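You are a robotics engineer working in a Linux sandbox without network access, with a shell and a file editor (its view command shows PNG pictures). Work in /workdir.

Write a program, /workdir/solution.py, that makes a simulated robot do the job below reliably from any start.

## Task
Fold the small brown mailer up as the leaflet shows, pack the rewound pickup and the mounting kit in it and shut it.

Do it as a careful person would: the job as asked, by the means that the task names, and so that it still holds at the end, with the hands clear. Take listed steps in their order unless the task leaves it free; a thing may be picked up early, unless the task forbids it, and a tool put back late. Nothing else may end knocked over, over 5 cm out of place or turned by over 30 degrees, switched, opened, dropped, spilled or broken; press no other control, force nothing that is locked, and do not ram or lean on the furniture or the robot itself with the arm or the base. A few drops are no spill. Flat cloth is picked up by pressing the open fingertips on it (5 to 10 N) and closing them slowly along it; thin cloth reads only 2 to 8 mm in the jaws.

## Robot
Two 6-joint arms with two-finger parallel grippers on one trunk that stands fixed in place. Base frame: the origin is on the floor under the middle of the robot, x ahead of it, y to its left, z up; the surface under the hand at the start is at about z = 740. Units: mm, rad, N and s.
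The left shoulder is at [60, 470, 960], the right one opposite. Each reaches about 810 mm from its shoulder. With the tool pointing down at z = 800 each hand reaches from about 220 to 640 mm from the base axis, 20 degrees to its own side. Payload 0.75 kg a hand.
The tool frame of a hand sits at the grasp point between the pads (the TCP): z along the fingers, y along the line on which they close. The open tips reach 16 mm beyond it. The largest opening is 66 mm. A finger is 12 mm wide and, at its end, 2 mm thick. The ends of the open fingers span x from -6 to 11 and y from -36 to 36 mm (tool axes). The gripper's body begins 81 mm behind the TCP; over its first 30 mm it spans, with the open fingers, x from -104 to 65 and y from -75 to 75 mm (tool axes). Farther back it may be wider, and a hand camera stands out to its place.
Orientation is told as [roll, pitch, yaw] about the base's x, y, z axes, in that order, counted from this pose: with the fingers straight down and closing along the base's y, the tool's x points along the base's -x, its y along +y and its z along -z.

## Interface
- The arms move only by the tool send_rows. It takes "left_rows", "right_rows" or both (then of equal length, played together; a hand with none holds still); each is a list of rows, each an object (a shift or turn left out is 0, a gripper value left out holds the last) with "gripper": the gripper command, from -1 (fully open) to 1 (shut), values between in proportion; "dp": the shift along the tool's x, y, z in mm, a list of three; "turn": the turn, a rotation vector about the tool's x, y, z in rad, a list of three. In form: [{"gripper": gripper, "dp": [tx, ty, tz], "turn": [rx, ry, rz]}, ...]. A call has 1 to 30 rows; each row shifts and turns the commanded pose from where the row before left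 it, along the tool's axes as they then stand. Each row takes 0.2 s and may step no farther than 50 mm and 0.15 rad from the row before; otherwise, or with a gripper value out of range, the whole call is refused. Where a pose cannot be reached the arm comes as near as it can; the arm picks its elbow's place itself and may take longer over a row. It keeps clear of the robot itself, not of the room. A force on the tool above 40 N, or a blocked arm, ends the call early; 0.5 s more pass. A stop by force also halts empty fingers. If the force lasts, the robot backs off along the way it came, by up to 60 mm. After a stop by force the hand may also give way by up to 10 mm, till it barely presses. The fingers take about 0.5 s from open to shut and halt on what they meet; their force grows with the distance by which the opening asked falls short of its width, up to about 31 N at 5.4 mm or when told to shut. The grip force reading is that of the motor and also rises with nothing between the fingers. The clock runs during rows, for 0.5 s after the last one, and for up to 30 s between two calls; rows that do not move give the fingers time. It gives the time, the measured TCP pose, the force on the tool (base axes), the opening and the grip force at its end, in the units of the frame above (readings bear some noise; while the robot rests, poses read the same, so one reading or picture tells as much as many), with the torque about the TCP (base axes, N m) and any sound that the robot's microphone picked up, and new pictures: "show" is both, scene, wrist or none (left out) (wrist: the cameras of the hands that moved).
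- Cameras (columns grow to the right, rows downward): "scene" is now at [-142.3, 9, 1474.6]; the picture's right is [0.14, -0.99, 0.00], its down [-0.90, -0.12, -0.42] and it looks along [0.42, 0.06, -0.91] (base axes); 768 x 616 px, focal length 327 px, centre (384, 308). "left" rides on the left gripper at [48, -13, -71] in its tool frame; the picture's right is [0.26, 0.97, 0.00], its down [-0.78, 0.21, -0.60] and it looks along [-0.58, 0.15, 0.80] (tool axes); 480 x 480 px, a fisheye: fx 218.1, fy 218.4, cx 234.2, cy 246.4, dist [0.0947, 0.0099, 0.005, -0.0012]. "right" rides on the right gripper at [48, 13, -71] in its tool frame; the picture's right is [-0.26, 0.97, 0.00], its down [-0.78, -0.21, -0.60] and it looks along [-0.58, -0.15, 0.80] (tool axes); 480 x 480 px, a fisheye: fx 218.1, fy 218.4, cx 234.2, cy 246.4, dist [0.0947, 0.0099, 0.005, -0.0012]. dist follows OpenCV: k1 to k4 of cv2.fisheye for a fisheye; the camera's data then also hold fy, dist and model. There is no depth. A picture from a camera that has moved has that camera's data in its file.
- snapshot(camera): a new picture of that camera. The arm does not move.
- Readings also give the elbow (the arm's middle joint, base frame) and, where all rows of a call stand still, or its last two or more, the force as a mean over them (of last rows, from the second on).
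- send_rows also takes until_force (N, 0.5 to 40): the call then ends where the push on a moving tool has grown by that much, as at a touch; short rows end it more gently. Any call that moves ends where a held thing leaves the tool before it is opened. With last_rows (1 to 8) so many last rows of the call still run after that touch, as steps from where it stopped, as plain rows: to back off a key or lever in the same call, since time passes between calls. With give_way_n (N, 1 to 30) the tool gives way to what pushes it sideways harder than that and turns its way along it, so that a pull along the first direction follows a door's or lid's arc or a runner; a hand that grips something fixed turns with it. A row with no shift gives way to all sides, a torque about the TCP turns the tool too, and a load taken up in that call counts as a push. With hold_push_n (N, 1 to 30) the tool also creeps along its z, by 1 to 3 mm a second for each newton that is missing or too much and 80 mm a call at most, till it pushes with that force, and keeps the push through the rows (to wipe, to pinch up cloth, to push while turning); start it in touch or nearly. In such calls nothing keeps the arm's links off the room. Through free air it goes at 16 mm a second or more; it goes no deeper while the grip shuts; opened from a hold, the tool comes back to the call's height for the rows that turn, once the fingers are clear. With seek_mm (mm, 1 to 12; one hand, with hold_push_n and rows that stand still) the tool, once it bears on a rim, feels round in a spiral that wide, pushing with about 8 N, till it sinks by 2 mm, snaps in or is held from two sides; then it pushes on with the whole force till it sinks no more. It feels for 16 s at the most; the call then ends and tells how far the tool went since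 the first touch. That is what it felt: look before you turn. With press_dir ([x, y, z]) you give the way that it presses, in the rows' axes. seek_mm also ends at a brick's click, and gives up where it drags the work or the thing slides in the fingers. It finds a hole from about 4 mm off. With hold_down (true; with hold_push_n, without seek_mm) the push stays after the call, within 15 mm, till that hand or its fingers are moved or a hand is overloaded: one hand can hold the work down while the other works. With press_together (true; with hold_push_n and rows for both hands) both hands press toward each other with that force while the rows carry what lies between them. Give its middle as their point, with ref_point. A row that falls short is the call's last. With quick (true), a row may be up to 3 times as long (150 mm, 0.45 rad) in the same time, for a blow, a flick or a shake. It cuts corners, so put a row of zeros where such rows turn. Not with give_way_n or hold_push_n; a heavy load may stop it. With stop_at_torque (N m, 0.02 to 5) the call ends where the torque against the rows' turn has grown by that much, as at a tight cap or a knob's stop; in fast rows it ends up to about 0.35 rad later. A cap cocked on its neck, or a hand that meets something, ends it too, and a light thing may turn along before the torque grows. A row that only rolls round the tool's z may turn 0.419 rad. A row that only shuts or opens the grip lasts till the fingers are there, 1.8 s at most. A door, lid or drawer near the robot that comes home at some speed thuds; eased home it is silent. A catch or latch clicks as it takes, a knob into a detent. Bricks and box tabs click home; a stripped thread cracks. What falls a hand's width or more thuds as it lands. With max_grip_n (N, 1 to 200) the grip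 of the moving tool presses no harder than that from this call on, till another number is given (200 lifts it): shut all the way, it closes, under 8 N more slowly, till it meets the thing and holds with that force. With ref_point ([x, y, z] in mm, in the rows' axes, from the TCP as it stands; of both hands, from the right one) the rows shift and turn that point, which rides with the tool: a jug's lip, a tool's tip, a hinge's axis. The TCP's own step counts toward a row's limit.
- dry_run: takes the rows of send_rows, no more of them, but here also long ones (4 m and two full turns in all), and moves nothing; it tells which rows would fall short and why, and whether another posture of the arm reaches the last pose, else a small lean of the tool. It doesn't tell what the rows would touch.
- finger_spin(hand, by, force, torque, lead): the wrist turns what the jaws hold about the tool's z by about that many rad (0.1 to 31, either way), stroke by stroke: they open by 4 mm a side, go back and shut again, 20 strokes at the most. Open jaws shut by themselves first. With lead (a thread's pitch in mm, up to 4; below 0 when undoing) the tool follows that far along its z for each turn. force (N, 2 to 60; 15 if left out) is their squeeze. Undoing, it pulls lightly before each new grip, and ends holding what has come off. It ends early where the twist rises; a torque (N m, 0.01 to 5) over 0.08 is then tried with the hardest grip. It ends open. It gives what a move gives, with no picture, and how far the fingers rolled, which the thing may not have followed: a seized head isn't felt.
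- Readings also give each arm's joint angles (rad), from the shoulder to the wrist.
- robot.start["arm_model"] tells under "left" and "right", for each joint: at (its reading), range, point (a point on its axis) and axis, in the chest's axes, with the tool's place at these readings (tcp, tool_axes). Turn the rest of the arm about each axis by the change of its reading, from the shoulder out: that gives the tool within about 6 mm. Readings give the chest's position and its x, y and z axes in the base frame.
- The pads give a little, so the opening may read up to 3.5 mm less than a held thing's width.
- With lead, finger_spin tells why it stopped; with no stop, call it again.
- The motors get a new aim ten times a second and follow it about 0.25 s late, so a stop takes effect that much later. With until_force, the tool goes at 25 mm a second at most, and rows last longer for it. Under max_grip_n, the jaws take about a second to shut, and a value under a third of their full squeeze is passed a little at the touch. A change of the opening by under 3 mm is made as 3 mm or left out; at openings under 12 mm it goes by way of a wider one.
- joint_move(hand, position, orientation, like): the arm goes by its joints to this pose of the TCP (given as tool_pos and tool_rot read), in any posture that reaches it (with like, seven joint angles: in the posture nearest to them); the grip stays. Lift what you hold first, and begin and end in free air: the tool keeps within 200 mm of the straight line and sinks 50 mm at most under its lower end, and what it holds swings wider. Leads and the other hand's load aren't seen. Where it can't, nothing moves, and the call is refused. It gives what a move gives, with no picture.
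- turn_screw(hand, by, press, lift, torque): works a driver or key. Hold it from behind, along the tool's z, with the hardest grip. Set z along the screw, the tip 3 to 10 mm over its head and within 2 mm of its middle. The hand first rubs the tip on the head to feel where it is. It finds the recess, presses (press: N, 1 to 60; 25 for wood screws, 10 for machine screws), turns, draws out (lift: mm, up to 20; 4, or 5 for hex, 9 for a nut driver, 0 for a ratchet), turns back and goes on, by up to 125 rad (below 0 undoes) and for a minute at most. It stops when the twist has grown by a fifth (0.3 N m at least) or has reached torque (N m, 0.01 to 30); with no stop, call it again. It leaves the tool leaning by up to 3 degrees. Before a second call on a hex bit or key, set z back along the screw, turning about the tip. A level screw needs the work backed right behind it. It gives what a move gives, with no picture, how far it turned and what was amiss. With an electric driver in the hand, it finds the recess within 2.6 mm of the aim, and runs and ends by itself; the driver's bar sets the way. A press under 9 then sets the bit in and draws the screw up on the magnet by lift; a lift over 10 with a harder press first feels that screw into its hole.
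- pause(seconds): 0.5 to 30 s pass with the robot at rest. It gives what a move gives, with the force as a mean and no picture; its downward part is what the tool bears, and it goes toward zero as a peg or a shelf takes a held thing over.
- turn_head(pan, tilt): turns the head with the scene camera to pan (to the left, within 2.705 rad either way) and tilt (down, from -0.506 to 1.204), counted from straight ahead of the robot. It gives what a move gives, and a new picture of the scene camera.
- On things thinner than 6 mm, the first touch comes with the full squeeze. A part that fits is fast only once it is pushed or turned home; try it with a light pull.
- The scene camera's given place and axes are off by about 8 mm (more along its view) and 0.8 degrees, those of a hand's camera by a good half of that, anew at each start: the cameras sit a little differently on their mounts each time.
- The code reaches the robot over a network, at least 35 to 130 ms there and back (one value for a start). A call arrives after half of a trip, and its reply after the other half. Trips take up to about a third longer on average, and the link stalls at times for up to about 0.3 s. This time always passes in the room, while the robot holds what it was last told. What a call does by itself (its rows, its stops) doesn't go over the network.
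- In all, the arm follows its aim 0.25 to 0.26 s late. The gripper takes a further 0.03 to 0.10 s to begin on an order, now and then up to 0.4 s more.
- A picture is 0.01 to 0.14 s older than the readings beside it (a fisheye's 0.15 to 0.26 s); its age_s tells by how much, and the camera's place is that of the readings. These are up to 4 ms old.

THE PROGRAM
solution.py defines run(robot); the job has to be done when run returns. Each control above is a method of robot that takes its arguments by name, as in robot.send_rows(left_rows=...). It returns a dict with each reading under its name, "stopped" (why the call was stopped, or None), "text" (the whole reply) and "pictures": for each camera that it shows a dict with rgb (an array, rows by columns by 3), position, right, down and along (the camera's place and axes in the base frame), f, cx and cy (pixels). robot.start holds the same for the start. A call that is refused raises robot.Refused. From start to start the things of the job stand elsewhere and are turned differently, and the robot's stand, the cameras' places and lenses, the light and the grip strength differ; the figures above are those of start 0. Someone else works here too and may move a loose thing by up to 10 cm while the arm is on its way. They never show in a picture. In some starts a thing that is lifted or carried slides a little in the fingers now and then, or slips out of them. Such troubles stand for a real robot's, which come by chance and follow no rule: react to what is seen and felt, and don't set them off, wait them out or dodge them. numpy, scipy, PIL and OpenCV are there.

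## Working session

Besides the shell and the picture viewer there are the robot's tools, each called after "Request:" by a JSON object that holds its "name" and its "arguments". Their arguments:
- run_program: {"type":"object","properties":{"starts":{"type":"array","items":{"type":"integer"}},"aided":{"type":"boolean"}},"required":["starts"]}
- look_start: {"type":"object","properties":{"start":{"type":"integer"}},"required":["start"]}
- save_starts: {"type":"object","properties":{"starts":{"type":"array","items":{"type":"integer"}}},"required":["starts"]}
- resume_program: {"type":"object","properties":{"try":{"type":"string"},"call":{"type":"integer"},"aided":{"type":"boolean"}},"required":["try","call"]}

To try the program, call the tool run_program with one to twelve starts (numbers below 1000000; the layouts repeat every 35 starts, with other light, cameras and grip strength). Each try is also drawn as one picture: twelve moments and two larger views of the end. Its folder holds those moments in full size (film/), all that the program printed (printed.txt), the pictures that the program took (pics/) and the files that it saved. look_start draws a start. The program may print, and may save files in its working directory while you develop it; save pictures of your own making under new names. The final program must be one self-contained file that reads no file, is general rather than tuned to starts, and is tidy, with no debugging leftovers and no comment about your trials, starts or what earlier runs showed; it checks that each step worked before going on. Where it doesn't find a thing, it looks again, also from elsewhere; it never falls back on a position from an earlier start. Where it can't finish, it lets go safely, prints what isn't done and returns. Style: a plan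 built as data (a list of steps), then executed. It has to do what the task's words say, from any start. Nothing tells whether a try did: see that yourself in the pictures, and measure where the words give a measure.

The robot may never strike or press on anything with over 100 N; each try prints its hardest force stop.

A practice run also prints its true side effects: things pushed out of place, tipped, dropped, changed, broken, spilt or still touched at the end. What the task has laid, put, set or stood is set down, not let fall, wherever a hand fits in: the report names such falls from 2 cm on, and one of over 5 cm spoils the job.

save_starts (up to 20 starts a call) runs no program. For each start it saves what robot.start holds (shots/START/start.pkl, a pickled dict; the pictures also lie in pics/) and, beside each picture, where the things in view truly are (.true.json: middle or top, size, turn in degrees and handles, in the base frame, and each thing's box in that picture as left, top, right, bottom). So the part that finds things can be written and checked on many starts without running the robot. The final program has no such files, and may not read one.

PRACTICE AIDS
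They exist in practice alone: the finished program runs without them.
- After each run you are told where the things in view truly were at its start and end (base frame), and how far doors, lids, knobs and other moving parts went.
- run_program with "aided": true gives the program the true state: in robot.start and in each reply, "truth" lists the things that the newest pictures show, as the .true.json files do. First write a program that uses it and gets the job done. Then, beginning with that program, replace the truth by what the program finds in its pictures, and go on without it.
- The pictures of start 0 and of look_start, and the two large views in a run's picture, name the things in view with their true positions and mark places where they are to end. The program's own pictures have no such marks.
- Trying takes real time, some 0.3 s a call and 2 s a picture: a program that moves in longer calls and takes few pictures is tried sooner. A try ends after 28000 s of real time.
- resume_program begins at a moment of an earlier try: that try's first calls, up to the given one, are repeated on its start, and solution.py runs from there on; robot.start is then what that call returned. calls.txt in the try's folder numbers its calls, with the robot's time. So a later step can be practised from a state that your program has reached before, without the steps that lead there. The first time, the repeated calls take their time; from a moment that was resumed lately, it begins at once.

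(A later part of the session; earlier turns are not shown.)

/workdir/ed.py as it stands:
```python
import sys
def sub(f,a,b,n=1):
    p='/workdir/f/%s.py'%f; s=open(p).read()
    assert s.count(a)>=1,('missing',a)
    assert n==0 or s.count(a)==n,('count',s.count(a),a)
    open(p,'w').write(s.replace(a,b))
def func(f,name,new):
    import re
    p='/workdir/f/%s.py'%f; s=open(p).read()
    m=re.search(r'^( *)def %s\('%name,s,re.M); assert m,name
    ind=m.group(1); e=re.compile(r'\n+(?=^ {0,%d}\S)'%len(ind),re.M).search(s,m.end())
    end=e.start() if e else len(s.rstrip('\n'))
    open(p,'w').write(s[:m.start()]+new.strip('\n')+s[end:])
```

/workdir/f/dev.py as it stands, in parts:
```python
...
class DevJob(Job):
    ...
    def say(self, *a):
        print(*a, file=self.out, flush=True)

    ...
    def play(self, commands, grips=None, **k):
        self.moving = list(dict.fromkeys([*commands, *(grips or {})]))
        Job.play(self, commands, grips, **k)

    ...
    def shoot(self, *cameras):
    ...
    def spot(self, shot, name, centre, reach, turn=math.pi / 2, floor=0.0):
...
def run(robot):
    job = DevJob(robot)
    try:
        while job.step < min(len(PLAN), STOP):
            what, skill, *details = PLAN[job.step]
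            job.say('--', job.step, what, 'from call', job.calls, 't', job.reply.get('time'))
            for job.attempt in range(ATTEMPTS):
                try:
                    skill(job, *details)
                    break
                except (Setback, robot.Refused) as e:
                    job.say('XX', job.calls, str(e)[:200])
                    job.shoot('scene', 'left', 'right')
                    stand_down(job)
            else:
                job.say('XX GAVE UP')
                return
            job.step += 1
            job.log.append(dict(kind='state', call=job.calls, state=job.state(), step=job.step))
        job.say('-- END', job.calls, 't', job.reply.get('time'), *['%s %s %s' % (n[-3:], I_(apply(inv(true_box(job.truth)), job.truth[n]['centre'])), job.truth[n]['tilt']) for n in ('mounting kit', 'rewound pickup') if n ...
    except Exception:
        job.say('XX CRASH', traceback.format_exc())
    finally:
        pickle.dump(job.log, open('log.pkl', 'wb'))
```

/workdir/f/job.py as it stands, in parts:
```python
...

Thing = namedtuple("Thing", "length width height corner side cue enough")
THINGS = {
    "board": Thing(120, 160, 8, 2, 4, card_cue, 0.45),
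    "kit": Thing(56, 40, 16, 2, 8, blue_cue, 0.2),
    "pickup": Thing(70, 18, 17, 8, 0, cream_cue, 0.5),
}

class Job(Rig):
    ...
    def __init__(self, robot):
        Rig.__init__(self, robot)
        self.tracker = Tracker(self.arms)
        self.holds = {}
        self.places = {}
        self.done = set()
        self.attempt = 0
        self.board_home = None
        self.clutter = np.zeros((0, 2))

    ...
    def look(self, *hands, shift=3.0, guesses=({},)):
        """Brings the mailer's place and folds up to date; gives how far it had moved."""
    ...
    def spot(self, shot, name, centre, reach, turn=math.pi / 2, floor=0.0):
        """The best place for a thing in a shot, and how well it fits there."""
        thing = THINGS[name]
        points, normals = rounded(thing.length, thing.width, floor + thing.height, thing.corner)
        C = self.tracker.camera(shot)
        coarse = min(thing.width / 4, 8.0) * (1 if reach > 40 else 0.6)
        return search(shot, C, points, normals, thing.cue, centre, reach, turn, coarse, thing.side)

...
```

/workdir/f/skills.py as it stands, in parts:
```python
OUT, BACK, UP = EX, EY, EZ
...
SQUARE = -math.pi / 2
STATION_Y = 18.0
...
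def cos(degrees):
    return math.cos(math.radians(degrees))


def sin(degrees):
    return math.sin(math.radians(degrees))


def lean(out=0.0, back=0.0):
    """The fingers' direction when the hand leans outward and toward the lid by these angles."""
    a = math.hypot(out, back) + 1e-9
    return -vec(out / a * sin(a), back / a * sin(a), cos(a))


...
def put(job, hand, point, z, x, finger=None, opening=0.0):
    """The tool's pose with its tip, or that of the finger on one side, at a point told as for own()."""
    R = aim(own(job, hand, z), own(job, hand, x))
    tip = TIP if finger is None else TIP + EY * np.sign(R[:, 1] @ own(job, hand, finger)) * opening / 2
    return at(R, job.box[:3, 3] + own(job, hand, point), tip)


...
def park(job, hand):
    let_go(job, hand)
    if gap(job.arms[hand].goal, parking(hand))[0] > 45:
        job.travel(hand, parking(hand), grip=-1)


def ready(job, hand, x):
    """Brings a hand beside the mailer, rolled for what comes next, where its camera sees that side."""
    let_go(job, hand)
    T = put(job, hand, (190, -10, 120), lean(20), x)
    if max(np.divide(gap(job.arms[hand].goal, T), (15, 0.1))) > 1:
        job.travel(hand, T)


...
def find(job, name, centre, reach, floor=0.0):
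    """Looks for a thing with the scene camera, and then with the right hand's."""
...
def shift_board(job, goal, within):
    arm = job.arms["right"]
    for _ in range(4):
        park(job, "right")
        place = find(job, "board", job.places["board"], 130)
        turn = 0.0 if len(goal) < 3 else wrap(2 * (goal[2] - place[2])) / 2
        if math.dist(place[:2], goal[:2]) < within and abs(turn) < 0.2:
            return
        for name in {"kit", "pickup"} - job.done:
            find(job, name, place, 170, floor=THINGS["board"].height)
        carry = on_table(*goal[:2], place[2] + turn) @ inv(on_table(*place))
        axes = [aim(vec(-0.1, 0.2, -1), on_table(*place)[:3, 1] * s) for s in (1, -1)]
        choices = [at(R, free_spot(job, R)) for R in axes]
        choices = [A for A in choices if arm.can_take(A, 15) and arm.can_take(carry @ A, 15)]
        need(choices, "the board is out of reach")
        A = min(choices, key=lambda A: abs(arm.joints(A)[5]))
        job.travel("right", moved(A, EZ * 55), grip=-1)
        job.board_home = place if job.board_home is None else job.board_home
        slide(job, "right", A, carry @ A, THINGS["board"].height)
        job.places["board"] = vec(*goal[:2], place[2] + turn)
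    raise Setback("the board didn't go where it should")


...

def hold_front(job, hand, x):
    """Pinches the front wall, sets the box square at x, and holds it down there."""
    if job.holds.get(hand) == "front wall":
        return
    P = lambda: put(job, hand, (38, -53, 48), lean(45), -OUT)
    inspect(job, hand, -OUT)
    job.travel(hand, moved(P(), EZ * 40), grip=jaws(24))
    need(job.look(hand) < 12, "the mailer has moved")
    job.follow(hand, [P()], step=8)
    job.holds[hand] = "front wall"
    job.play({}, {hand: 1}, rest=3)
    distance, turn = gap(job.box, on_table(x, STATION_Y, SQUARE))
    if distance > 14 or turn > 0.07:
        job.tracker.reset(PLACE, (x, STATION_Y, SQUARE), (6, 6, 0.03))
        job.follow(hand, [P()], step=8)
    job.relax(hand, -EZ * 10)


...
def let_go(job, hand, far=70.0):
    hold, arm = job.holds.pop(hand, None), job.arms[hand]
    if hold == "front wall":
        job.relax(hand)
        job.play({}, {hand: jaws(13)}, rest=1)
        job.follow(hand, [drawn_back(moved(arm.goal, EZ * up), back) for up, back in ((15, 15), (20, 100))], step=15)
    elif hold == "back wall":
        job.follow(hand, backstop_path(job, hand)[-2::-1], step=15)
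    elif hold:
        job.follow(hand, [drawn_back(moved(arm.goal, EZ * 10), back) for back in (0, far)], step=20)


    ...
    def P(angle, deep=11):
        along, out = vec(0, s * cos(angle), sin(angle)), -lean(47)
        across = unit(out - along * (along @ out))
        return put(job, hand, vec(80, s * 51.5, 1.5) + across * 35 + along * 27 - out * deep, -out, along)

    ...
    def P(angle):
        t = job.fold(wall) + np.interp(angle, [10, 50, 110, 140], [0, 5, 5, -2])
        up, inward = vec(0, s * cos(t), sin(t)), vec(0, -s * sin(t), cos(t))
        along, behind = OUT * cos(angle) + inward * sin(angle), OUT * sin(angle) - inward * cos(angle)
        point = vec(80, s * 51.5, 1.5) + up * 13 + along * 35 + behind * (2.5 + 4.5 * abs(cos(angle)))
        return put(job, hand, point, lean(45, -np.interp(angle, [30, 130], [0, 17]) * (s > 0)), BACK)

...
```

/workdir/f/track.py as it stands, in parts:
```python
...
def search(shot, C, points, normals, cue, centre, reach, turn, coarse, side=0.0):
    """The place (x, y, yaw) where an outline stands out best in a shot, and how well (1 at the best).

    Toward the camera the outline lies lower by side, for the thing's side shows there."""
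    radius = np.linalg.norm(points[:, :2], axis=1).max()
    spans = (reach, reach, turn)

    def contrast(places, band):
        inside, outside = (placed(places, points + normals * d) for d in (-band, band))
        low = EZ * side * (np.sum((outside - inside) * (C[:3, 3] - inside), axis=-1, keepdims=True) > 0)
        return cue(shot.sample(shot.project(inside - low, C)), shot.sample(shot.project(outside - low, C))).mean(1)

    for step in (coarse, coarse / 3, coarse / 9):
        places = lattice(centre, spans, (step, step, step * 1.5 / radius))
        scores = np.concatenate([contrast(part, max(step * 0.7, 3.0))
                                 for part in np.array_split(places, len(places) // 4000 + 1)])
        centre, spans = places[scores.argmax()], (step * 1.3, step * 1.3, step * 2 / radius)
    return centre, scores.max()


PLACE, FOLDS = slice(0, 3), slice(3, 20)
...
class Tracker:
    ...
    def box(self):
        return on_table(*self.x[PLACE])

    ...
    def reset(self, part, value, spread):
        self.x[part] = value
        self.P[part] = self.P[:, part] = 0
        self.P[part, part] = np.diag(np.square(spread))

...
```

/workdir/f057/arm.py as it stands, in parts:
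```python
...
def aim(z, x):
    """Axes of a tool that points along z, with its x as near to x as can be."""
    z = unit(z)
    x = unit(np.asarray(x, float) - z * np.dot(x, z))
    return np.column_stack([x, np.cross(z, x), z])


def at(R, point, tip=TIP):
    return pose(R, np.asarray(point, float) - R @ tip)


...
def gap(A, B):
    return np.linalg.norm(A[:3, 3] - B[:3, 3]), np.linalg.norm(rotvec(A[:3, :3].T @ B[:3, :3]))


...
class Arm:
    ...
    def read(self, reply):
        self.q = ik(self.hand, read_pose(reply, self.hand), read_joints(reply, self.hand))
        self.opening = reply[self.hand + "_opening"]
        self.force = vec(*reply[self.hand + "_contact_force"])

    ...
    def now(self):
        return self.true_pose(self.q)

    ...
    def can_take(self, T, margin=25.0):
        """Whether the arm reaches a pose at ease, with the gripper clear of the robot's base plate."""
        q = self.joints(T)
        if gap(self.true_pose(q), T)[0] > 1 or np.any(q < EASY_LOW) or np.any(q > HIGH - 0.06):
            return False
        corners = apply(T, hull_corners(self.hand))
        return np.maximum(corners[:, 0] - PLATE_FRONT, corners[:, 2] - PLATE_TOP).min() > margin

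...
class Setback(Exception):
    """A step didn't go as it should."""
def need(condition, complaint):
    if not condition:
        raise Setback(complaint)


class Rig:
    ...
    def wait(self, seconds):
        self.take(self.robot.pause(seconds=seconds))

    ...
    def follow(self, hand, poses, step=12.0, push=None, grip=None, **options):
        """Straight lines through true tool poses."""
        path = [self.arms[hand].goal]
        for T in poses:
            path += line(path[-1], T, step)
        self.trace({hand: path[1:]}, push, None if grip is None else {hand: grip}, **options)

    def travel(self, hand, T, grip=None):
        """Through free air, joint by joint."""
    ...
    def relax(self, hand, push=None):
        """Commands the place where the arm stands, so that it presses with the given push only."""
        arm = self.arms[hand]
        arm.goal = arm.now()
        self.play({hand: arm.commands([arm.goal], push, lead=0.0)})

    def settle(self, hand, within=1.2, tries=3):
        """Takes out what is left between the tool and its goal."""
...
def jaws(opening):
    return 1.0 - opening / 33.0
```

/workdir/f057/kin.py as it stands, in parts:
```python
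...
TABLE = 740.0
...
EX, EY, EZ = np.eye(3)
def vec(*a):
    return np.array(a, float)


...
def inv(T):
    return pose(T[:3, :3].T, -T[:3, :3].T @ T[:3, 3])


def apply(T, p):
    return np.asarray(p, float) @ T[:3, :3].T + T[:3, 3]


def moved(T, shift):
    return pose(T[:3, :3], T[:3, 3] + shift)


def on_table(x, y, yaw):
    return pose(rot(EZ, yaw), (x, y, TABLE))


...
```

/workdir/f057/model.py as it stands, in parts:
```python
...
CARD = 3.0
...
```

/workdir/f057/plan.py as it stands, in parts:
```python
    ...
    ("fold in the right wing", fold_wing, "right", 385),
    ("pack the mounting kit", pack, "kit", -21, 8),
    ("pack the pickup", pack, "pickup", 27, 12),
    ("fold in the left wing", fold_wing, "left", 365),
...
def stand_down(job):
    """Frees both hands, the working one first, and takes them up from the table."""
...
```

View /workdir/v/a.png

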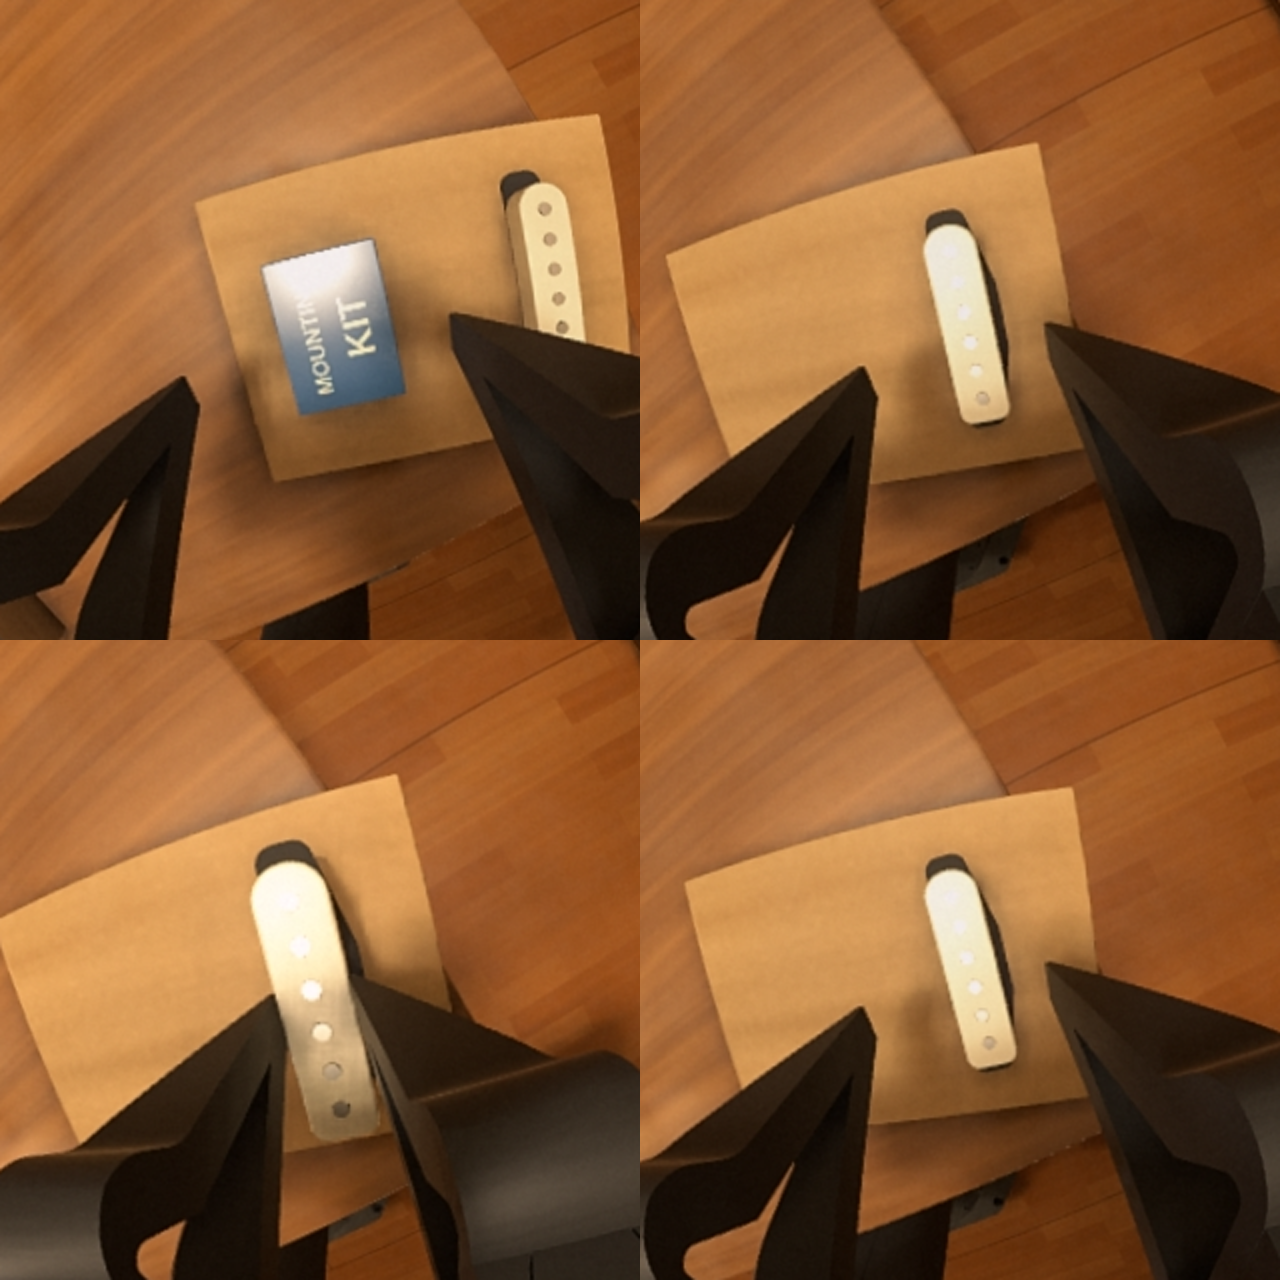

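```bash
cd /workdir && python3 - <<'E'
exec(open('/workdir/ed.py').read())
sub('job','''Thing = namedtuple("Thing", "length width height corner side cue enough")
THINGS = {
    "board": Thing(120, 160, 8, 2, 4, card_cue, 0.45),
    "kit": Thing(56, 40, 16, 2, 8, blue_cue, 0.2),
    "pickup": Thing(70, 18, 17, 8, 0, cream_cue, 0.5),
}''','''Thing = namedtuple("Thing", "length width height corner side cue enough grip_height grip_force")
THINGS = {
    "board": Thing(120, 160, 8, 2, 4, card_cue, 0.45, None, None),
    "kit": Thing(56, 40, 16, 2, 8, blue_cue, 0.2, 2.0, 9),
    "pickup": Thing(70, 18, 17, 8, 0, cream_cue, 0.5, 4.5, 16),
}''')
sub('job','''        self.done = set()
''','''        self.packed = set()
        self.fetched_from = None
''')
sub('job','(1 if reach > 40 else 0.6)','(1 if np.max(reach) > 40 else 0.6)')
sub('track','spans = (reach, reach, turn)','spans = (*np.broadcast_to(reach, 2), turn)')
sub('skills','- job.done:','- job.packed:')
sub('skills','''    elif hold == "back wall":
''','''    elif hold in THINGS:
        if holding(job, hold):
            job.follow(hand, [moved(arm.goal, EZ * (TABLE + 105 - arm.goal[2, 3]))], step=15)
            job.travel(hand, moved(job.fetched_from, EZ * 80))
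            job.follow(hand, [job.fetched_from], step=8)
        release(job, hold)
    elif hold == "back wall":
''')
sub('skills','''    distance, turn = gap(job.box, on_table(x, STATION_Y, SQUARE))
    if distance > 14 or turn > 0.07:
        job.tracker.reset(PLACE, (x, STATION_Y, SQUARE), (6, 6, 0.03))
        job.follow(hand, [P()], step=8)
    job.relax(hand, -EZ * 10)
''','''    slide_box(job, hand, x, STATION_Y)
''')
sub('skills','''def hold_front(job, hand, x):''','''def front_grip(job, hand):
    return put(job, hand, (38, -53, 48), lean(45), -OUT)


def slide_box(job, hand, x, y):
    """With the front wall in the jaws, sets the box square at a place and holds it down there."""
    distance, turn = gap(job.box, on_table(x, y, SQUARE))
    if distance > 14 or turn > 0.07:
        job.tracker.reset(PLACE, (x, y, SQUARE), (6, 6, 0.03))
        job.follow(hand, [front_grip(job, hand)], step=8)
    job.relax(hand, -EZ * 10)


def hold_front(job, hand, x):''')
sub('skills','''    """Pinches the front wall, sets the box square at x, and holds it down there."""
''','')
sub('skills','''    P = lambda: put(job, hand, (38, -53, 48), lean(45), -OUT)
''','')
sub('skills','job.travel(hand, moved(P(), EZ * 40), grip=jaws(24))','job.travel(hand, moved(front_grip(job, hand), EZ * 40), grip=jaws(24))')
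sub('skills','''    job.follow(hand, [P()], step=8)
    job.holds[hand] = "front wall"''','''    job.follow(hand, [front_grip(job, hand)], step=8)
    job.holds[hand] = "front wall"''')
func('skills','grasp','''
def holding(job, name):
    return abs(job.arms["right"].opening - THINGS[name].width) < 6


def release(job, name):
    job.holds.pop("right", None)
    job.play({}, {"right": jaws(THINGS[name].width + 9)}, rest=2, max_grip_n=200)
    job.follow("right", [moved(job.arms["right"].goal, EZ * 25)], step=12)


def lies_within(T, place, half):
    return (np.abs(apply(inv(T), (*place[:2], TABLE))[:2]) < half).all()


def floor_at(job, place):
    """The height of what a thing at this place lies on."""
    if lies_within(job.box, place, (80, 50)):
        return CARD
    return THINGS["board"].height * lies_within(on_table(*job.places["board"]), place, (60, 80))


def in_box(job, X, Y, z):
    """The right hand's pose for goods in the box: it leans to the front to get past the lid."""
    return put(job, "right", (X, Y, z), lean(0, -20), BACK)


def way_in(job, X):
    return [in_box(job, 130, -45, 90), in_box(job, X, -45, 88), in_box(job, X, 0, 86)]


def peer_into_box(job, name):
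    """The thing's place in the box as the right hand sees it from above, or None."""
    place, fit = job.spot(job.shoot("right")[0], name, (*job.box[:2, 3], 0), (45, 70), floor=CARD)
    return place if fit > THINGS[name].enough * 0.8 else None


def grasp(job, name, place):
    """Takes a thing by its long sides, a little above the surface that the fingertips feel beside it."""
    hand, arm, thing, floor = "right", job.arms["right"], THINGS[name], floor_at(job, place)

    def grips(place):
        for s in (1, -1):
            along = on_table(*place)[:3, 0] * s
            yield at(aim(along * sin(20) - EZ * cos(20), along), (*place[:2], TABLE + floor))

    choices = [A for A in grips(place) if arm.can_take(A, 20)]
    need(choices, "the %s is out of reach" % name)
    A = max(choices, key=lambda A: A[:3, 0] @ vec(1, 0.3, 0))
    if floor != CARD:
        job.travel(hand, moved(A, EZ * 80), grip=jaws(thing.width + 26))
        place, fit = job.spot(job.shoot(hand)[0], name, place, 15, 0.2, floor)
        need(fit > thing.enough * 0.8, "the %s has moved" % name)
        A = min(grips(place), key=lambda B: gap(A, B)[1])
    job.follow(hand, [moved(A, EZ * 30), moved(A, EZ * 8)], step=8, grip=jaws(thing.width + 22))
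    job.follow(hand, [moved(A, -EZ * 4)], step=3)
    touch = arm.now()[2, 3] - A[2, 3]
    need(touch < 10, "the fingers came down on the %s" % name)
    job.fetched_from = moved(A, EZ * (touch + thing.grip_height))
    job.follow(hand, [job.fetched_from], step=3)
    job.settle(hand, 1.5, 2)
    job.holds[hand] = name
    job.play({}, {hand: 1}, rest=5, max_grip_n=thing.grip_force)
    need(holding(job, name), "the jaws missed the %s" % name)


def carry(job, name, move, *details, **options):
    """Makes a move with a thing in the right hand, and goes on after a stop if the jaws still hold it."""
    for _ in range(3):
        try:
            move("right", *details, **options)
            return need(holding(job, name), "the %s slipped out" % name)
        except Setback:
            job.wait(0.5)
            need(holding(job, name), "the %s slipped out" % name)
    raise Setback("the way is blocked")
''')
func('skills','pack','''
def pack(job, name, X):
    """Sets a thing down on the floor of the box, lengthwise from front to back."""
    hand, thing, place = "right", THINGS[name], None
    if job.holds.get("left") == "front wall":
        slide_box(job, "left", 385, 0)
    ready(job, hand, -BACK)
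    park(job, "left")
    job.look(hand, shift=5)
    way = way_in(job, X)
    if job.attempt:
        job.travel(hand, way[0], grip=jaws(thing.width + 22))
        job.follow(hand, way[1:], step=25)
        place = peer_into_box(job, name)
        if place is None or name in job.packed:
            job.follow(hand, way[1::-1], step=25)
        if place is not None and name in job.packed:
            return
    job.packed.discard(name)
    if place is None:
        park(job, hand)
        grasp(job, name, find(job, name, (390, -200, 0), (170, 270), THINGS["board"].height))
        carry(job, name, job.follow, [moved(job.fetched_from, EZ * 75)], step=15)
        carry(job, name, job.travel, way[0])
        for T in way[1:]:
            carry(job, name, job.follow, [T], step=25)
    else:
        grasp(job, name, place)
    level = CARD + 2 + thing.grip_height
    carry(job, name, job.follow, [in_box(job, X, 4, level + 12)], step=10)
    carry(job, name, job.follow, [in_box(job, X, 4, level - 3)], step=4)
    release(job, name)
    job.packed.add(name)
    job.follow(hand, [in_box(job, X, -10, 76)], step=20)
    place = peer_into_box(job, name)
    job.follow(hand, way[1::-1], step=25)
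    need(place is not None, "the %s doesn't lie in the box" % name)
''')
sub('plan','"kit", -21, 8)','"kit", -21)')
sub('plan','"pickup", 27, 12)','"pickup", 27)')
sub('skills','''        for name in {"kit", "pickup"} - job.packed:''','''        job.places = {"board": place}
        for name in {"kit", "pickup"} - job.packed:''')
sub('dev','''        job.say('-- END',''','''        job.shoot('scene')
        job.say('-- END',''')
sub('dev','''                    stand_down(job)
''','''                    stand_down(job)
                    pickle.dump(job.log, open('log.pkl', 'wb'))
''')
E
./mk -a 2
```

```text
(no output)
```

Request:
{"name": "run_program", "arguments": {"starts": [36,38,40,44,46,53,57,61,62,67], "aided": true}}

```text
start 36: the program ran to its end; ended at 791 s after 441 calls; force stops 0; side effects: parcel goods was pushed out of place; picture: runs/059_start36/film.png
truly, at the start (base frame, mm): small brown mailer middle [354.0, 240.0, 741.0], turned -105.0 degrees; rewound pickup middle [405.0, -15.0, 756.0], turned 164.0 degrees; small brown mailer inside top [358.0, 239.0, 743.0], turned -105.0 degrees; mounting kit middle [383.0, -94.0, 756.0], turned 164.0 degrees; order board middle [393.0, -57.0, 744.0], turned 164.0 degrees; small brown mailer right inner wall middle [308.0, 68.0, 741.0], turned to -0.0 degrees (shut 90.0, open 0.0); small brown mailer right wall top middle [316.0, 99.0, 741.0], turned to -0.0 degrees (shut 90.0, open 0.0); small brown mailer right back ear middle [404.0, 121.0, 741.0], turned to 0.0 degrees (shut 90.0, open 0.0); small brown mailer right outer wall middle [325.0, 131.0, 741.0], turned to -0.0 degrees (shut 90.0, open 0.0); small brown mailer right lid wing middle [485.0, 108.0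, 741.0], turned to 0.0 degrees (shut 90.0, open 0.0); small brown mailer right front ear middle [251.0, 162.0, 741.0], turned to -0.0 degrees (shut 90.0, open 0.0); small brown mailer left inner wall middle [400.0, 412.0, 741.0], turned to -0.0 degrees (shut 90.0, open 0.0); small brown mailer left wall top middle [391.0, 381.0, 741.0], turned to -0.0 degrees (shut 90.0, open 0.0); small brown mailer left outer wall middle [383.0, 349.0, 741.0], turned to -0.0 degrees (shut 90.0, open 0.0); small brown mailer left back ear middle [457.0, 318.0, 741.0], turned to 0.0 degrees (shut 90.0, open 0.0); small brown mailer left front ear middle [303.0, 359.0, 741.0], turned to -0.0 degrees (shut 90.0, open 0.0)
truly, at the end (base frame, mm): small brown mailer middle [391.0, 15.0, 741.0], turned -91.0 degrees; rewound pickup middle [396.0, -298.0, 756.0], turned 156.0 degrees; small brown mailer inside top [395.0, 15.0, 743.0], turned -91.0 degrees; mounting kit middle [362.0, -378.0, 756.0], turned 162.0 degrees; small brown mailer right wall top middle [388.0, -131.0, 742.0], turned to 0.9 degrees (shut 90.0, open 0.0); small brown mailer right outer wall middle [389.0, -98.0, 742.0], turned to 0.0 degrees (shut 90.0, open 0.0); small brown mailer right back ear middle [448.0, -88.0, 769.0], turned to -13.0 degrees (shut 90.0, open 0.0); small brown mailer right front ear middle [330.0, -86.0, 769.0], turned to -13.6 degrees (shut 90.0, open 0.0); small brown mailer right lid wing middle [448.0, -80.0, 850.0], turned to 0.0 degrees (shut 90.0, open 0.0); small brown mailer right inner wall middle [388.0, -163.0, 742.0], turned to 0.1 degrees (shut 90.0, open 0.0); small brown mailer left lid wing middle [451.0, 107.0, 850.0], turned to 1.4 degrees (shut 90.0, open 0.0);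 small brown mailer left inner wall middle [393.0, 120.0, 803.0], turned to 73.3 degrees (shut 90.0, open 0.0); small brown mailer left wall top middle [394.0, 143.0, 784.0], turned to 31.9 degrees (shut 90.0, open 0.0); small brown mailer tuck flap middle [454.0, 13.0, 926.0], turned to 0.0 degrees (shut 90.0, open 0.0); small brown mailer left front ear middle [362.0, 97.0, 771.0], turned to 85.1 degrees (shut 90.0, open 0.0); small brown mailer lid middle [450.0, 13.0, 850.0], turned to 0.9 degrees (shut 90.0, open 0.0)
truly, parts that move: small brown mailer right inner wall turns from 90 (shut) to 0 (open) degrees: -0 at the start, -0 to 0.1 on the way, 0.1 at the end; small brown mailer right wall top turns from 90 (shut) to 0 (open) degrees: -0 at the start, -0 to 5.2 on the way, 0.9 at the end; small brown mailer right back ear turns from 90 (shut) to 0 (open) degrees: 0 at the start, -28.5 to 1 on the way, -13 at the end; small brown mailer right outer wall turns from 90 (shut) to 0 (open) degrees: -0 at the start, -6.6 to 0.6 on the way, 0 at the end; small brown mailer right lid wing turns from 90 (shut) to 0 (open) degrees: 0 at the start, 0 to 0.1 on the way, 0 at the end; small brown mailer right front ear turns from 90 (shut) to 0 (open) degrees: -0 at the start, -29.4 to 1.4 on the way, -13.6 at the end; small brown mailer left inner wall turns from 90 (shut) to 0 (open) degrees: -0 at the start, -0 to 121.1 on the way, 73.3 at the end; small brown mailer left wall top turns from 90 (shut) to 0 (open) degrees: -0 at the start, -0.1 to 59.6 on the way, 31.9 at the end

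start 38: the program ran to its end; ended at 749 s after 435 calls; force stops 0; side effects: parcel goods was pushed out of place; picture: runs/059_start38/film.png
truly, at the start (base frame, mm): small brown mailer middle [396.0, 228.0, 741.0], turned -124.0 degrees; rewound pickup middle [497.0, -145.0, 756.0], turned 84.0 degrees; small brown mailer inside top [400.0, 225.0, 743.0], turned -124.0 degrees; mounting kit middle [415.0, -136.0, 756.0], turned 84.0 degrees; small brown mailer left outer wall middle [460.0, 321.0, 741.0], turned to -0.0 degrees (shut 90.0, open 0.0); small brown mailer left wall top middle [479.0, 348.0, 741.0], turned to -0.0 degrees (shut 90.0, open 0.0); small brown mailer left front ear middle [388.0, 357.0, 741.0], turned to -0.0 degrees (shut 90.0, open 0.0); small brown mailer left inner wall middle [497.0, 374.0, 741.0], turned to -0.0 degrees (shut 90.0, open 0.0); small brown mailer left back ear middle [520.0, 267.0, 741.0], turned to 0.0 degrees (shut 90.0, open 0.0); order board middle [453.0, -140.0, 744.0], turned 84.0 degrees; small brown mailer front wall middle [330.0, 273.0, 741.0], turned to 0.0 degrees (shut 90.0, open 0.0); small brown mailer back wall middle [464.0, 182.0, 741.0], turned to -0.0 degrees (shut 90.0, open 0.0); small brown mailer right inner wall middle [296.0, 81.0, 741.0], turned to -0.0 degrees (shut 90.0, open 0.0); small brown mailer left lid wing middle [582.0, 214.0, 741.0], turned to 0.0 degrees (shut 90.0, open 0.0); small brown mailer right wall top middle [314.0, 107.0, 741.0], turned to -0.0 degrees (shut 90.0, open 0.0); small brown mailer right back ear middle [404.0, 98.0, 741.0], turned to 0.0 degrees (shut 90.0, open 0.0)
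truly, at the end (base frame, mm): small brown mailer middle [392.0, 13.0, 741.0], turned -94.0 degrees; rewound pickup middle [450.0, -347.0, 756.0], turned 83.0 degrees; small brown mailer inside top [396.0, 12.0, 743.0], turned -94.0 degrees; mounting kit middle [368.0, -339.0, 756.0], turned 84.0 degrees; small brown mailer right wall top middle [383.0, -133.0, 742.0], turned to 1.1 degrees (shut 90.0, open 0.0); small brown mailer right outer wall middle [385.0, -100.0, 742.0], turned to 0.0 degrees (shut 90.0, open 0.0); small brown mailer right front ear middle [327.0, -85.0, 769.0], turned to -13.3 degrees (shut 90.0, open 0.0); small brown mailer right back ear middle [444.0, -93.0, 769.0], turned to -12.5 degrees (shut 90.0, open 0.0); small brown mailer right lid wing middle [445.0, -84.0, 850.0], turned to 0.1 degrees (shut 90.0, open 0.0); small brown mailer right inner wall middle [382.0, -165.0, 742.0], turned to -0.0 degrees (shut 90.0, open 0.0); small brown mailer left lid wing middle [455.0, 103.0, 850.0], turned to 1.4 degrees (shut 90.0, open 0.0); small brown mailer left inner wall middle [399.0, 117.0, 804.0], turned to 68.6 degrees (shut 90.0, open 0.0); small brown mailer left wall top middle [400.0, 140.0, 785.0], turned to 35.8 degrees (shut 90.0, open 0.0); small brown mailer tuck flap middle [454.0, 9.0, 926.0], turned to 0.0 degrees (shut 90.0, open 0.0); small brown mailer left front ear middle [366.0, 97.0, 771.0], turned to 84.2 degrees (shut 90.0, open 0.0); small brown mailer lid middle [450.0, 9.0, 850.0], turned to 0.9 degrees (shut 90.0, open 0.0)
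truly, parts that move: small brown mailer left outer wall turns from 90 (shut) to 0 (open) degrees: -0 at the start, -0.1 to 91.3 on the way, 52.1 at the end; small brown mailer left wall top turns from 90 (shut) to 0 (open) degrees: -0 at the start, -0 to 64.6 on the way, 35.8 at the end; small brown mailer left front ear turns from 90 (shut) to 0 (open) degrees: -0 at the start, -38.6 to 141.8 on the way, 84.2 at the end; small brown mailer left inner wall turns from 90 (shut) to 0 (open) degrees: -0 at the start, -0 to 118 on the way, 68.6 at the end; small brown mailer left back ear turns from 90 (shut) to 0 (open) degrees: 0 at the start, -38.6 to 141.1 on the way, 84.9 at the end; small brown mailer front wall turns from 90 (shut) to 0 (open) degrees: 0 at the start, 0 to 146.6 on the way, 85.2 at the end; small brown mailer back wall turns from 90 (shut) to 0 (open) degrees: -0 at the start, -0 to 146.3 on the way, 86.2 at the end; small brown mailer right inner wall turns from 90 (shut) to 0 (open) degrees: -0 at the start, -0 to -0 on the way, -0 at the end

start 40: the program ran to its end; ended at 787 s after 461 calls; force stops 1, the hardest at 40 N; side effects: parcel goods was pushed out of place; picture: runs/059_start40/film.png
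truly, at the start (base frame, mm): small brown mailer middle [289.0, 170.0, 741.0], turned -96.0 degrees; rewound pickup middle [319.0, -257.0, 756.0], turned -25.0 degrees; small brown mailer inside top [293.0, 169.0, 743.0], turned -96.0 degrees; mounting kit middle [353.0, -183.0, 756.0], turned -25.0 degrees; order board middle [337.0, -217.0, 744.0], turned -25.0 degrees; small brown mailer right inner wall middle [269.0, -7.0, 741.0], turned to -0.0 degrees (shut 90.0, open 0.0); small brown mailer right back ear middle [357.0, 59.0, 741.0], turned to 0.0 degrees (shut 90.0, open 0.0); small brown mailer right lid wing middle [438.0, 59.0, 741.0], turned to 0.0 degrees (shut 90.0, open 0.0); small brown mailer right wall top middle [273.0, 25.0, 741.0], turned to -0.0 degrees (shut 90.0, open 0.0); small brown mailer back wall middle [369.0, 161.0, 741.0], turned to -0.0 degrees (shut 90.0, open 0.0); small brown mailer right outer wall middle [276.0, 57.0, 741.0], turned to -0.0 degrees (shut 90.0, open 0.0); small brown mailer left back ear middle [379.0, 263.0, 741.0], turned to 0.0 degrees (shut 90.0, open 0.0); small brown mailer lid middle [448.0, 152.0, 741.0], turned to -0.0 degrees (shut 90.0, open 0.0); small brown mailer left lid wing middle [458.0, 245.0, 741.0], turned to 0.0 degrees (shut 90.0, open 0.0); small brown mailer left outer wall middle [301.0, 282.0, 741.0], turned to -0.0 degrees (shut 90.0, open 0.0); small brown mailer left wall top middle [304.0, 315.0, 741.0], turned to -0.0 degrees (shut 90.0, open 0.0)
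truly, at the end (base frame, mm): small brown mailer middle [393.0, 15.0, 741.0], turned -96.0 degrees; rewound pickup middle [377.0, -377.0, 756.0], turned -28.0 degrees; small brown mailer inside top [397.0, 15.0, 743.0], turned -96.0 degrees; mounting kit middle [417.0, -306.0, 756.0], turned -29.0 degrees; small brown mailer right lid wing middle [442.0, -84.0, 850.0], turned to 0.1 degrees (shut 90.0, open 0.0); small brown mailer right back ear middle [439.0, -92.0, 769.0], turned to -10.0 degrees (shut 90.0, open 0.0); small brown mailer right outer wall middle [381.0, -97.0, 742.0], turned to 0.0 degrees (shut 90.0, open 0.0); small brown mailer right wall top middle [377.0, -130.0, 742.0], turned to 0.4 degrees (shut 90.0, open 0.0); small brown mailer right front ear middle [324.0, -80.0, 769.0], turned to -12.3 degrees (shut 90.0, open 0.0); small brown mailer right inner wall middle [374.0, -162.0, 742.0], turned to 0.0 degrees (shut 90.0, open 0.0); small brown mailer left lid wing middle [461.0, 102.0, 850.0], turned to 1.4 degrees (shut 90.0, open 0.0); small brown mailer left inner wall middle [404.0, 127.0, 797.0], turned to 79.8 degrees (shut 90.0, open 0.0); small brown mailer tuck flap middle [457.0, 8.0, 926.0], turned to 0.0 degrees (shut 90.0, open 0.0); small brown mailer lid middle [452.0, 9.0, 850.0], turned to 1.0 degrees (shut 90.0, open 0.0); small brown mailer left front ear middle [371.0, 101.0, 771.0], turned to 82.6 degrees (shut 90.0, open 0.0); small brown mailer left wall top middle [406.0, 148.0, 778.0], turned to 30.3 degrees (shut 90.0, open 0.0)
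truly, parts that move: small brown mailer right inner wall turns from 90 (shut) to 0 (open) degrees: -0 at the start, -0 to -0 on the way, 0 at the end; small brown mailer right back ear turns from 90 (shut) to 0 (open) degrees: 0 at the start, -23.8 to 0.8 on the way, -10 at the end; small brown mailer right lid wing turns from 90 (shut) to 0 (open) degrees: 0 at the start, 0 to 0.1 on the way, 0.1 at the end; small brown mailer right wall top turns from 90 (shut) to 0 (open) degrees: -0 at the start, -0 to 3.9 on the way, 0.4 at the end; small brown mailer back wall turns from 90 (shut) to 0 (open) degrees: -0 at the start, -0 to 145.5 on the way, 85.1 at the end; small brown mailer right outer wall turns from 90 (shut) to 0 (open) degrees: -0 at the start, -4.9 to 1.1 on the way, 0 at the end; small brown mailer left back ear turns from 90 (shut) to 0 (open) degrees: 0 at the start, -36.4 to 146.8 on the way, 87.1 at the end; small brown mailer lid turns from 90 (shut) to 0 (open) degrees: -0 at the start, -0 to 3.2 on the way, 1 at the end

start 44: the program ran to its end; ended at 248 s after 191 calls; force stops 0; side effects: parcel goods was pushed out of place; picture: runs/059_start44/film.png
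truly, at the start (base frame, mm): small brown mailer middle [360.0, 234.0, 741.0], turned -62.0 degrees; rewound pickup middle [323.0, -141.0, 756.0], turned -108.0 degrees; small brown mailer inside top [364.0, 236.0, 743.0], turned -62.0 degrees; mounting kit middle [401.0, -167.0, 756.0], turned -108.0 degrees; small brown mailer back wall middle [432.0, 272.0, 741.0], turned to -0.0 degrees (shut 90.0, open 0.0); order board middle [365.0, -155.0, 744.0], turned -108.0 degrees; small brown mailer right back ear middle [478.0, 181.0, 741.0], turned to 0.0 degrees (shut 90.0, open 0.0); small brown mailer lid middle [502.0, 309.0, 741.0], turned to -0.0 degrees (shut 90.0, open 0.0); small brown mailer left back ear middle [383.0, 362.0, 741.0], turned to 0.0 degrees (shut 90.0, open 0.0); small brown mailer right front ear middle [338.0, 107.0, 741.0], turned to -0.0 degrees (shut 90.0, open 0.0); small brown mailer right outer wall middle [413.0, 134.0, 741.0], turned to -0.0 degrees (shut 90.0, open 0.0); small brown mailer left outer wall middle [308.0, 334.0, 741.0], turned to -0.0 degrees (shut 90.0, open 0.0); small brown mailer front wall middle [289.0, 197.0, 741.0], turned to 0.0 degrees (shut 90.0, open 0.0); small brown mailer right lid wing middle [546.0, 227.0, 741.0], turned to 0.0 degrees (shut 90.0, open 0.0); small brown mailer left lid wing middle [459.0, 392.0, 741.0], turned to 0.0 degrees (shut 90.0, open 0.0); small brown mailer right wall top middle [428.0, 105.0, 741.0], turned to -0.0 degrees (shut 90.0, open 0.0)
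truly, at the end (base frame, mm): small brown mailer middle [386.0, 67.0, 741.0], turned -61.0 degrees; rewound pickup middle [359.0, -329.0, 756.0], turned -108.0 degrees; small brown mailer inside top [389.0, 69.0, 743.0], turned -61.0 degrees; mounting kit middle [437.0, -355.0, 756.0], turned -108.0 degrees; small brown mailer back wall middle [457.0, 106.0, 742.0], turned to 0.0 degrees (shut 90.0, open 0.0); small brown mailer left back ear middle [405.0, 195.0, 742.0], turned to 0.1 degrees (shut 90.0, open 0.0); small brown mailer left outer wall middle [331.0, 165.0, 742.0], turned to 0.0 degrees (shut 90.0, open 0.0); small brown mailer lid middle [526.0, 145.0, 742.0], turned to -0.0 degrees (shut 90.0, open 0.0); small brown mailer left lid wing middle [480.0, 227.0, 742.0], turned to 0.0 degrees (shut 90.0, open 0.0); small brown mailer left wall top middle [315.0, 194.0, 742.0], turned to -0.0 degrees (shut 90.0, open 0.0); small brown mailer right back ear middle [505.0, 16.0, 742.0], turned to 0.1 degrees (shut 90.0, open 0.0); small brown mailer front wall middle [315.0, 27.0, 742.0], turned to 0.1 degrees (shut 90.0, open 0.0); small brown mailer right outer wall middle [441.0, -32.0, 742.0], turned to 0.0 degrees (shut 90.0, open 0.0); small brown mailer left front ear middle [266.0, 117.0, 742.0], turned to 0.0 degrees (shut 90.0, open 0.0); small brown mailer right lid wing middle [572.0, 64.0, 742.0], turned to 0.0 degrees (shut 90.0, open 0.0); small brown mailer left inner wall middle [299.0, 222.0, 742.0], turned to -0.0 degrees (shut 90.0, open 0.0)
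truly, parts that move: small brown mailer back wall turns from 90 (shut) to 0 (open) degrees: -0 at the start, -0 to -0 on the way, 0 at the end; small brown mailer right back ear turns from 90 (shut) to 0 (open) degrees: 0 at the start, 0 to 0.1 on the way, 0.1 at the end; small brown mailer lid turns from 90 (shut) to 0 (open) degrees: -0 at the start, -0 to -0 on the way, -0 at the end; small brown mailer left back ear turns from 90 (shut) to 0 (open) degrees: 0 at the start, 0 to 0.1 on the way, 0.1 at the end; small brown mailer right front ear turns from 90 (shut) to 0 (open) degrees: -0 at the start, -0 to -0 on the way, -0 at the end; small brown mailer right outer wall turns from 90 (shut) to 0 (open) degrees: -0 at the start, -0 to -0 on the way, 0 at the end; small brown mailer left outer wall turns from 90 (shut) to 0 (open) degrees: -0 at the start, -0 to -0 on the way, 0 at the end; small brown mailer front wall turns from 90 (shut) to 0 (open) degrees: 0 at the start, 0 to 0.1 on the way, 0.1 at the end

start 46: the program ran to its end; ended at 764 s after 446 calls; force stops 0; side effects: parcel goods was pushed out of place; picture: runs/059_start46/film.png
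truly, at the start (base frame, mm): small brown mailer middle [327.0, 196.0, 741.0], turned -122.0 degrees; rewound pickup middle [330.0, -51.0, 756.0], turned 160.0 degrees; small brown mailer inside top [331.0, 193.0, 743.0], turned -122.0 degrees; mounting kit middle [302.0, -128.0, 756.0], turned 160.0 degrees; small brown mailer left wall top middle [405.0, 319.0, 741.0], turned to -0.0 degrees (shut 90.0, open 0.0); small brown mailer left inner wall middle [422.0, 346.0, 741.0], turned to -0.0 degrees (shut 90.0, open 0.0); small brown mailer left outer wall middle [388.0, 291.0, 741.0], turned to -0.0 degrees (shut 90.0, open 0.0); small brown mailer left back ear middle [449.0, 240.0, 741.0], turned to 0.0 degrees (shut 90.0, open 0.0); small brown mailer left front ear middle [315.0, 325.0, 741.0], turned to -0.0 degrees (shut 90.0, open 0.0); small brown mailer left lid wing middle [513.0, 189.0, 741.0], turned to 0.0 degrees (shut 90.0, open 0.0); order board middle [315.0, -92.0, 744.0], turned 160.0 degrees; small brown mailer back wall middle [396.0, 152.0, 741.0], turned to -0.0 degrees (shut 90.0, open 0.0); small brown mailer front wall middle [259.0, 239.0, 741.0], turned to 0.0 degrees (shut 90.0, open 0.0); small brown mailer right inner wall middle [232.0, 45.0, 741.0], turned to -0.0 degrees (shut 90.0, open 0.0); small brown mailer lid middle [463.0, 110.0, 741.0], turned to -0.0 degrees (shut 90.0, open 0.0); small brown mailer right wall top middle [249.0, 72.0, 741.0], turned to -0.0 degrees (shut 90.0, open 0.0)
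truly, at the end (base frame, mm): small brown mailer middle [387.0, 18.0, 741.0], turned -92.0 degrees; rewound pickup middle [410.0, -309.0, 756.0], turned 160.0 degrees; small brown mailer inside top [391.0, 18.0, 743.0], turned -92.0 degrees; mounting kit middle [382.0, -386.0, 756.0], turned 160.0 degrees; small brown mailer right wall top middle [382.0, -128.0, 742.0], turned to 1.1 degrees (shut 90.0, open 0.0); small brown mailer right outer wall middle [383.0, -95.0, 742.0], turned to 0.0 degrees (shut 90.0, open 0.0); small brown mailer right front ear middle [325.0, -82.0, 769.0], turned to -13.7 degrees (shut 90.0, open 0.0); small brown mailer right back ear middle [442.0, -86.0, 769.0], turned to -12.3 degrees (shut 90.0, open 0.0); small brown mailer right lid wing middle [444.0, -78.0, 850.0], turned to 0.1 degrees (shut 90.0, open 0.0); small brown mailer right inner wall middle [381.0, -160.0, 742.0], turned to -0.0 degrees (shut 90.0, open 0.0); small brown mailer left lid wing middle [449.0, 109.0, 850.0], turned to 1.4 degrees (shut 90.0, open 0.0); small brown mailer left inner wall middle [390.0, 126.0, 802.0], turned to 74.5 degrees (shut 90.0, open 0.0); small brown mailer left wall top middle [391.0, 148.0, 782.0], turned to 30.8 degrees (shut 90.0, open 0.0); small brown mailer tuck flap middle [452.0, 16.0, 926.0], turned to -0.0 degrees (shut 90.0, open 0.0); small brown mailer left front ear middle [358.0, 101.0, 771.0], turned to 83.3 degrees (shut 90.0, open 0.0); small brown mailer lid middle [446.0, 16.0, 850.0], turned to 0.8 degrees (shut 90.0, open 0.0)
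truly, parts that move: small brown mailer left wall top turns from 90 (shut) to 0 (open) degrees: -0 at the start, -0 to 58.9 on the way, 30.8 at the end; small brown mailer left inner wall turns from 90 (shut) to 0 (open) degrees: -0 at the start, -0 to 122.6 on the way, 74.5 at the end; small brown mailer left outer wall turns from 90 (shut) to 0 (open) degrees: -0 at the start, -0 to 90.5 on the way, 52.1 at the end; small brown mailer left back ear turns from 90 (shut) to 0 (open) degrees: 0 at the start, -39.1 to 144.2 on the way, 95.8 at the end; small brown mailer left front ear turns from 90 (shut) to 0 (open) degrees: -0 at the start, -38.8 to 140.3 on the way, 83.3 at the end; small brown mailer left lid wing turns from 90 (shut) to 0 (open) degrees: 0 at the start, 0 to 7.5 on the way, 1.4 at the end; small brown mailer back wall turns from 90 (shut) to 0 (open) degrees: -0 at the start, -0 to 146.4 on the way, 85.3 at the end; small brown mailer front wall turns from 90 (shut) to 0 (open) degrees: 0 at the start, 0 to 146.8 on the way, 85.9 at the end

start 53: the program ran to its end; ended at 1158 s after 625 calls; force stops 0; side effects: none; picture: runs/059_start53/film.png
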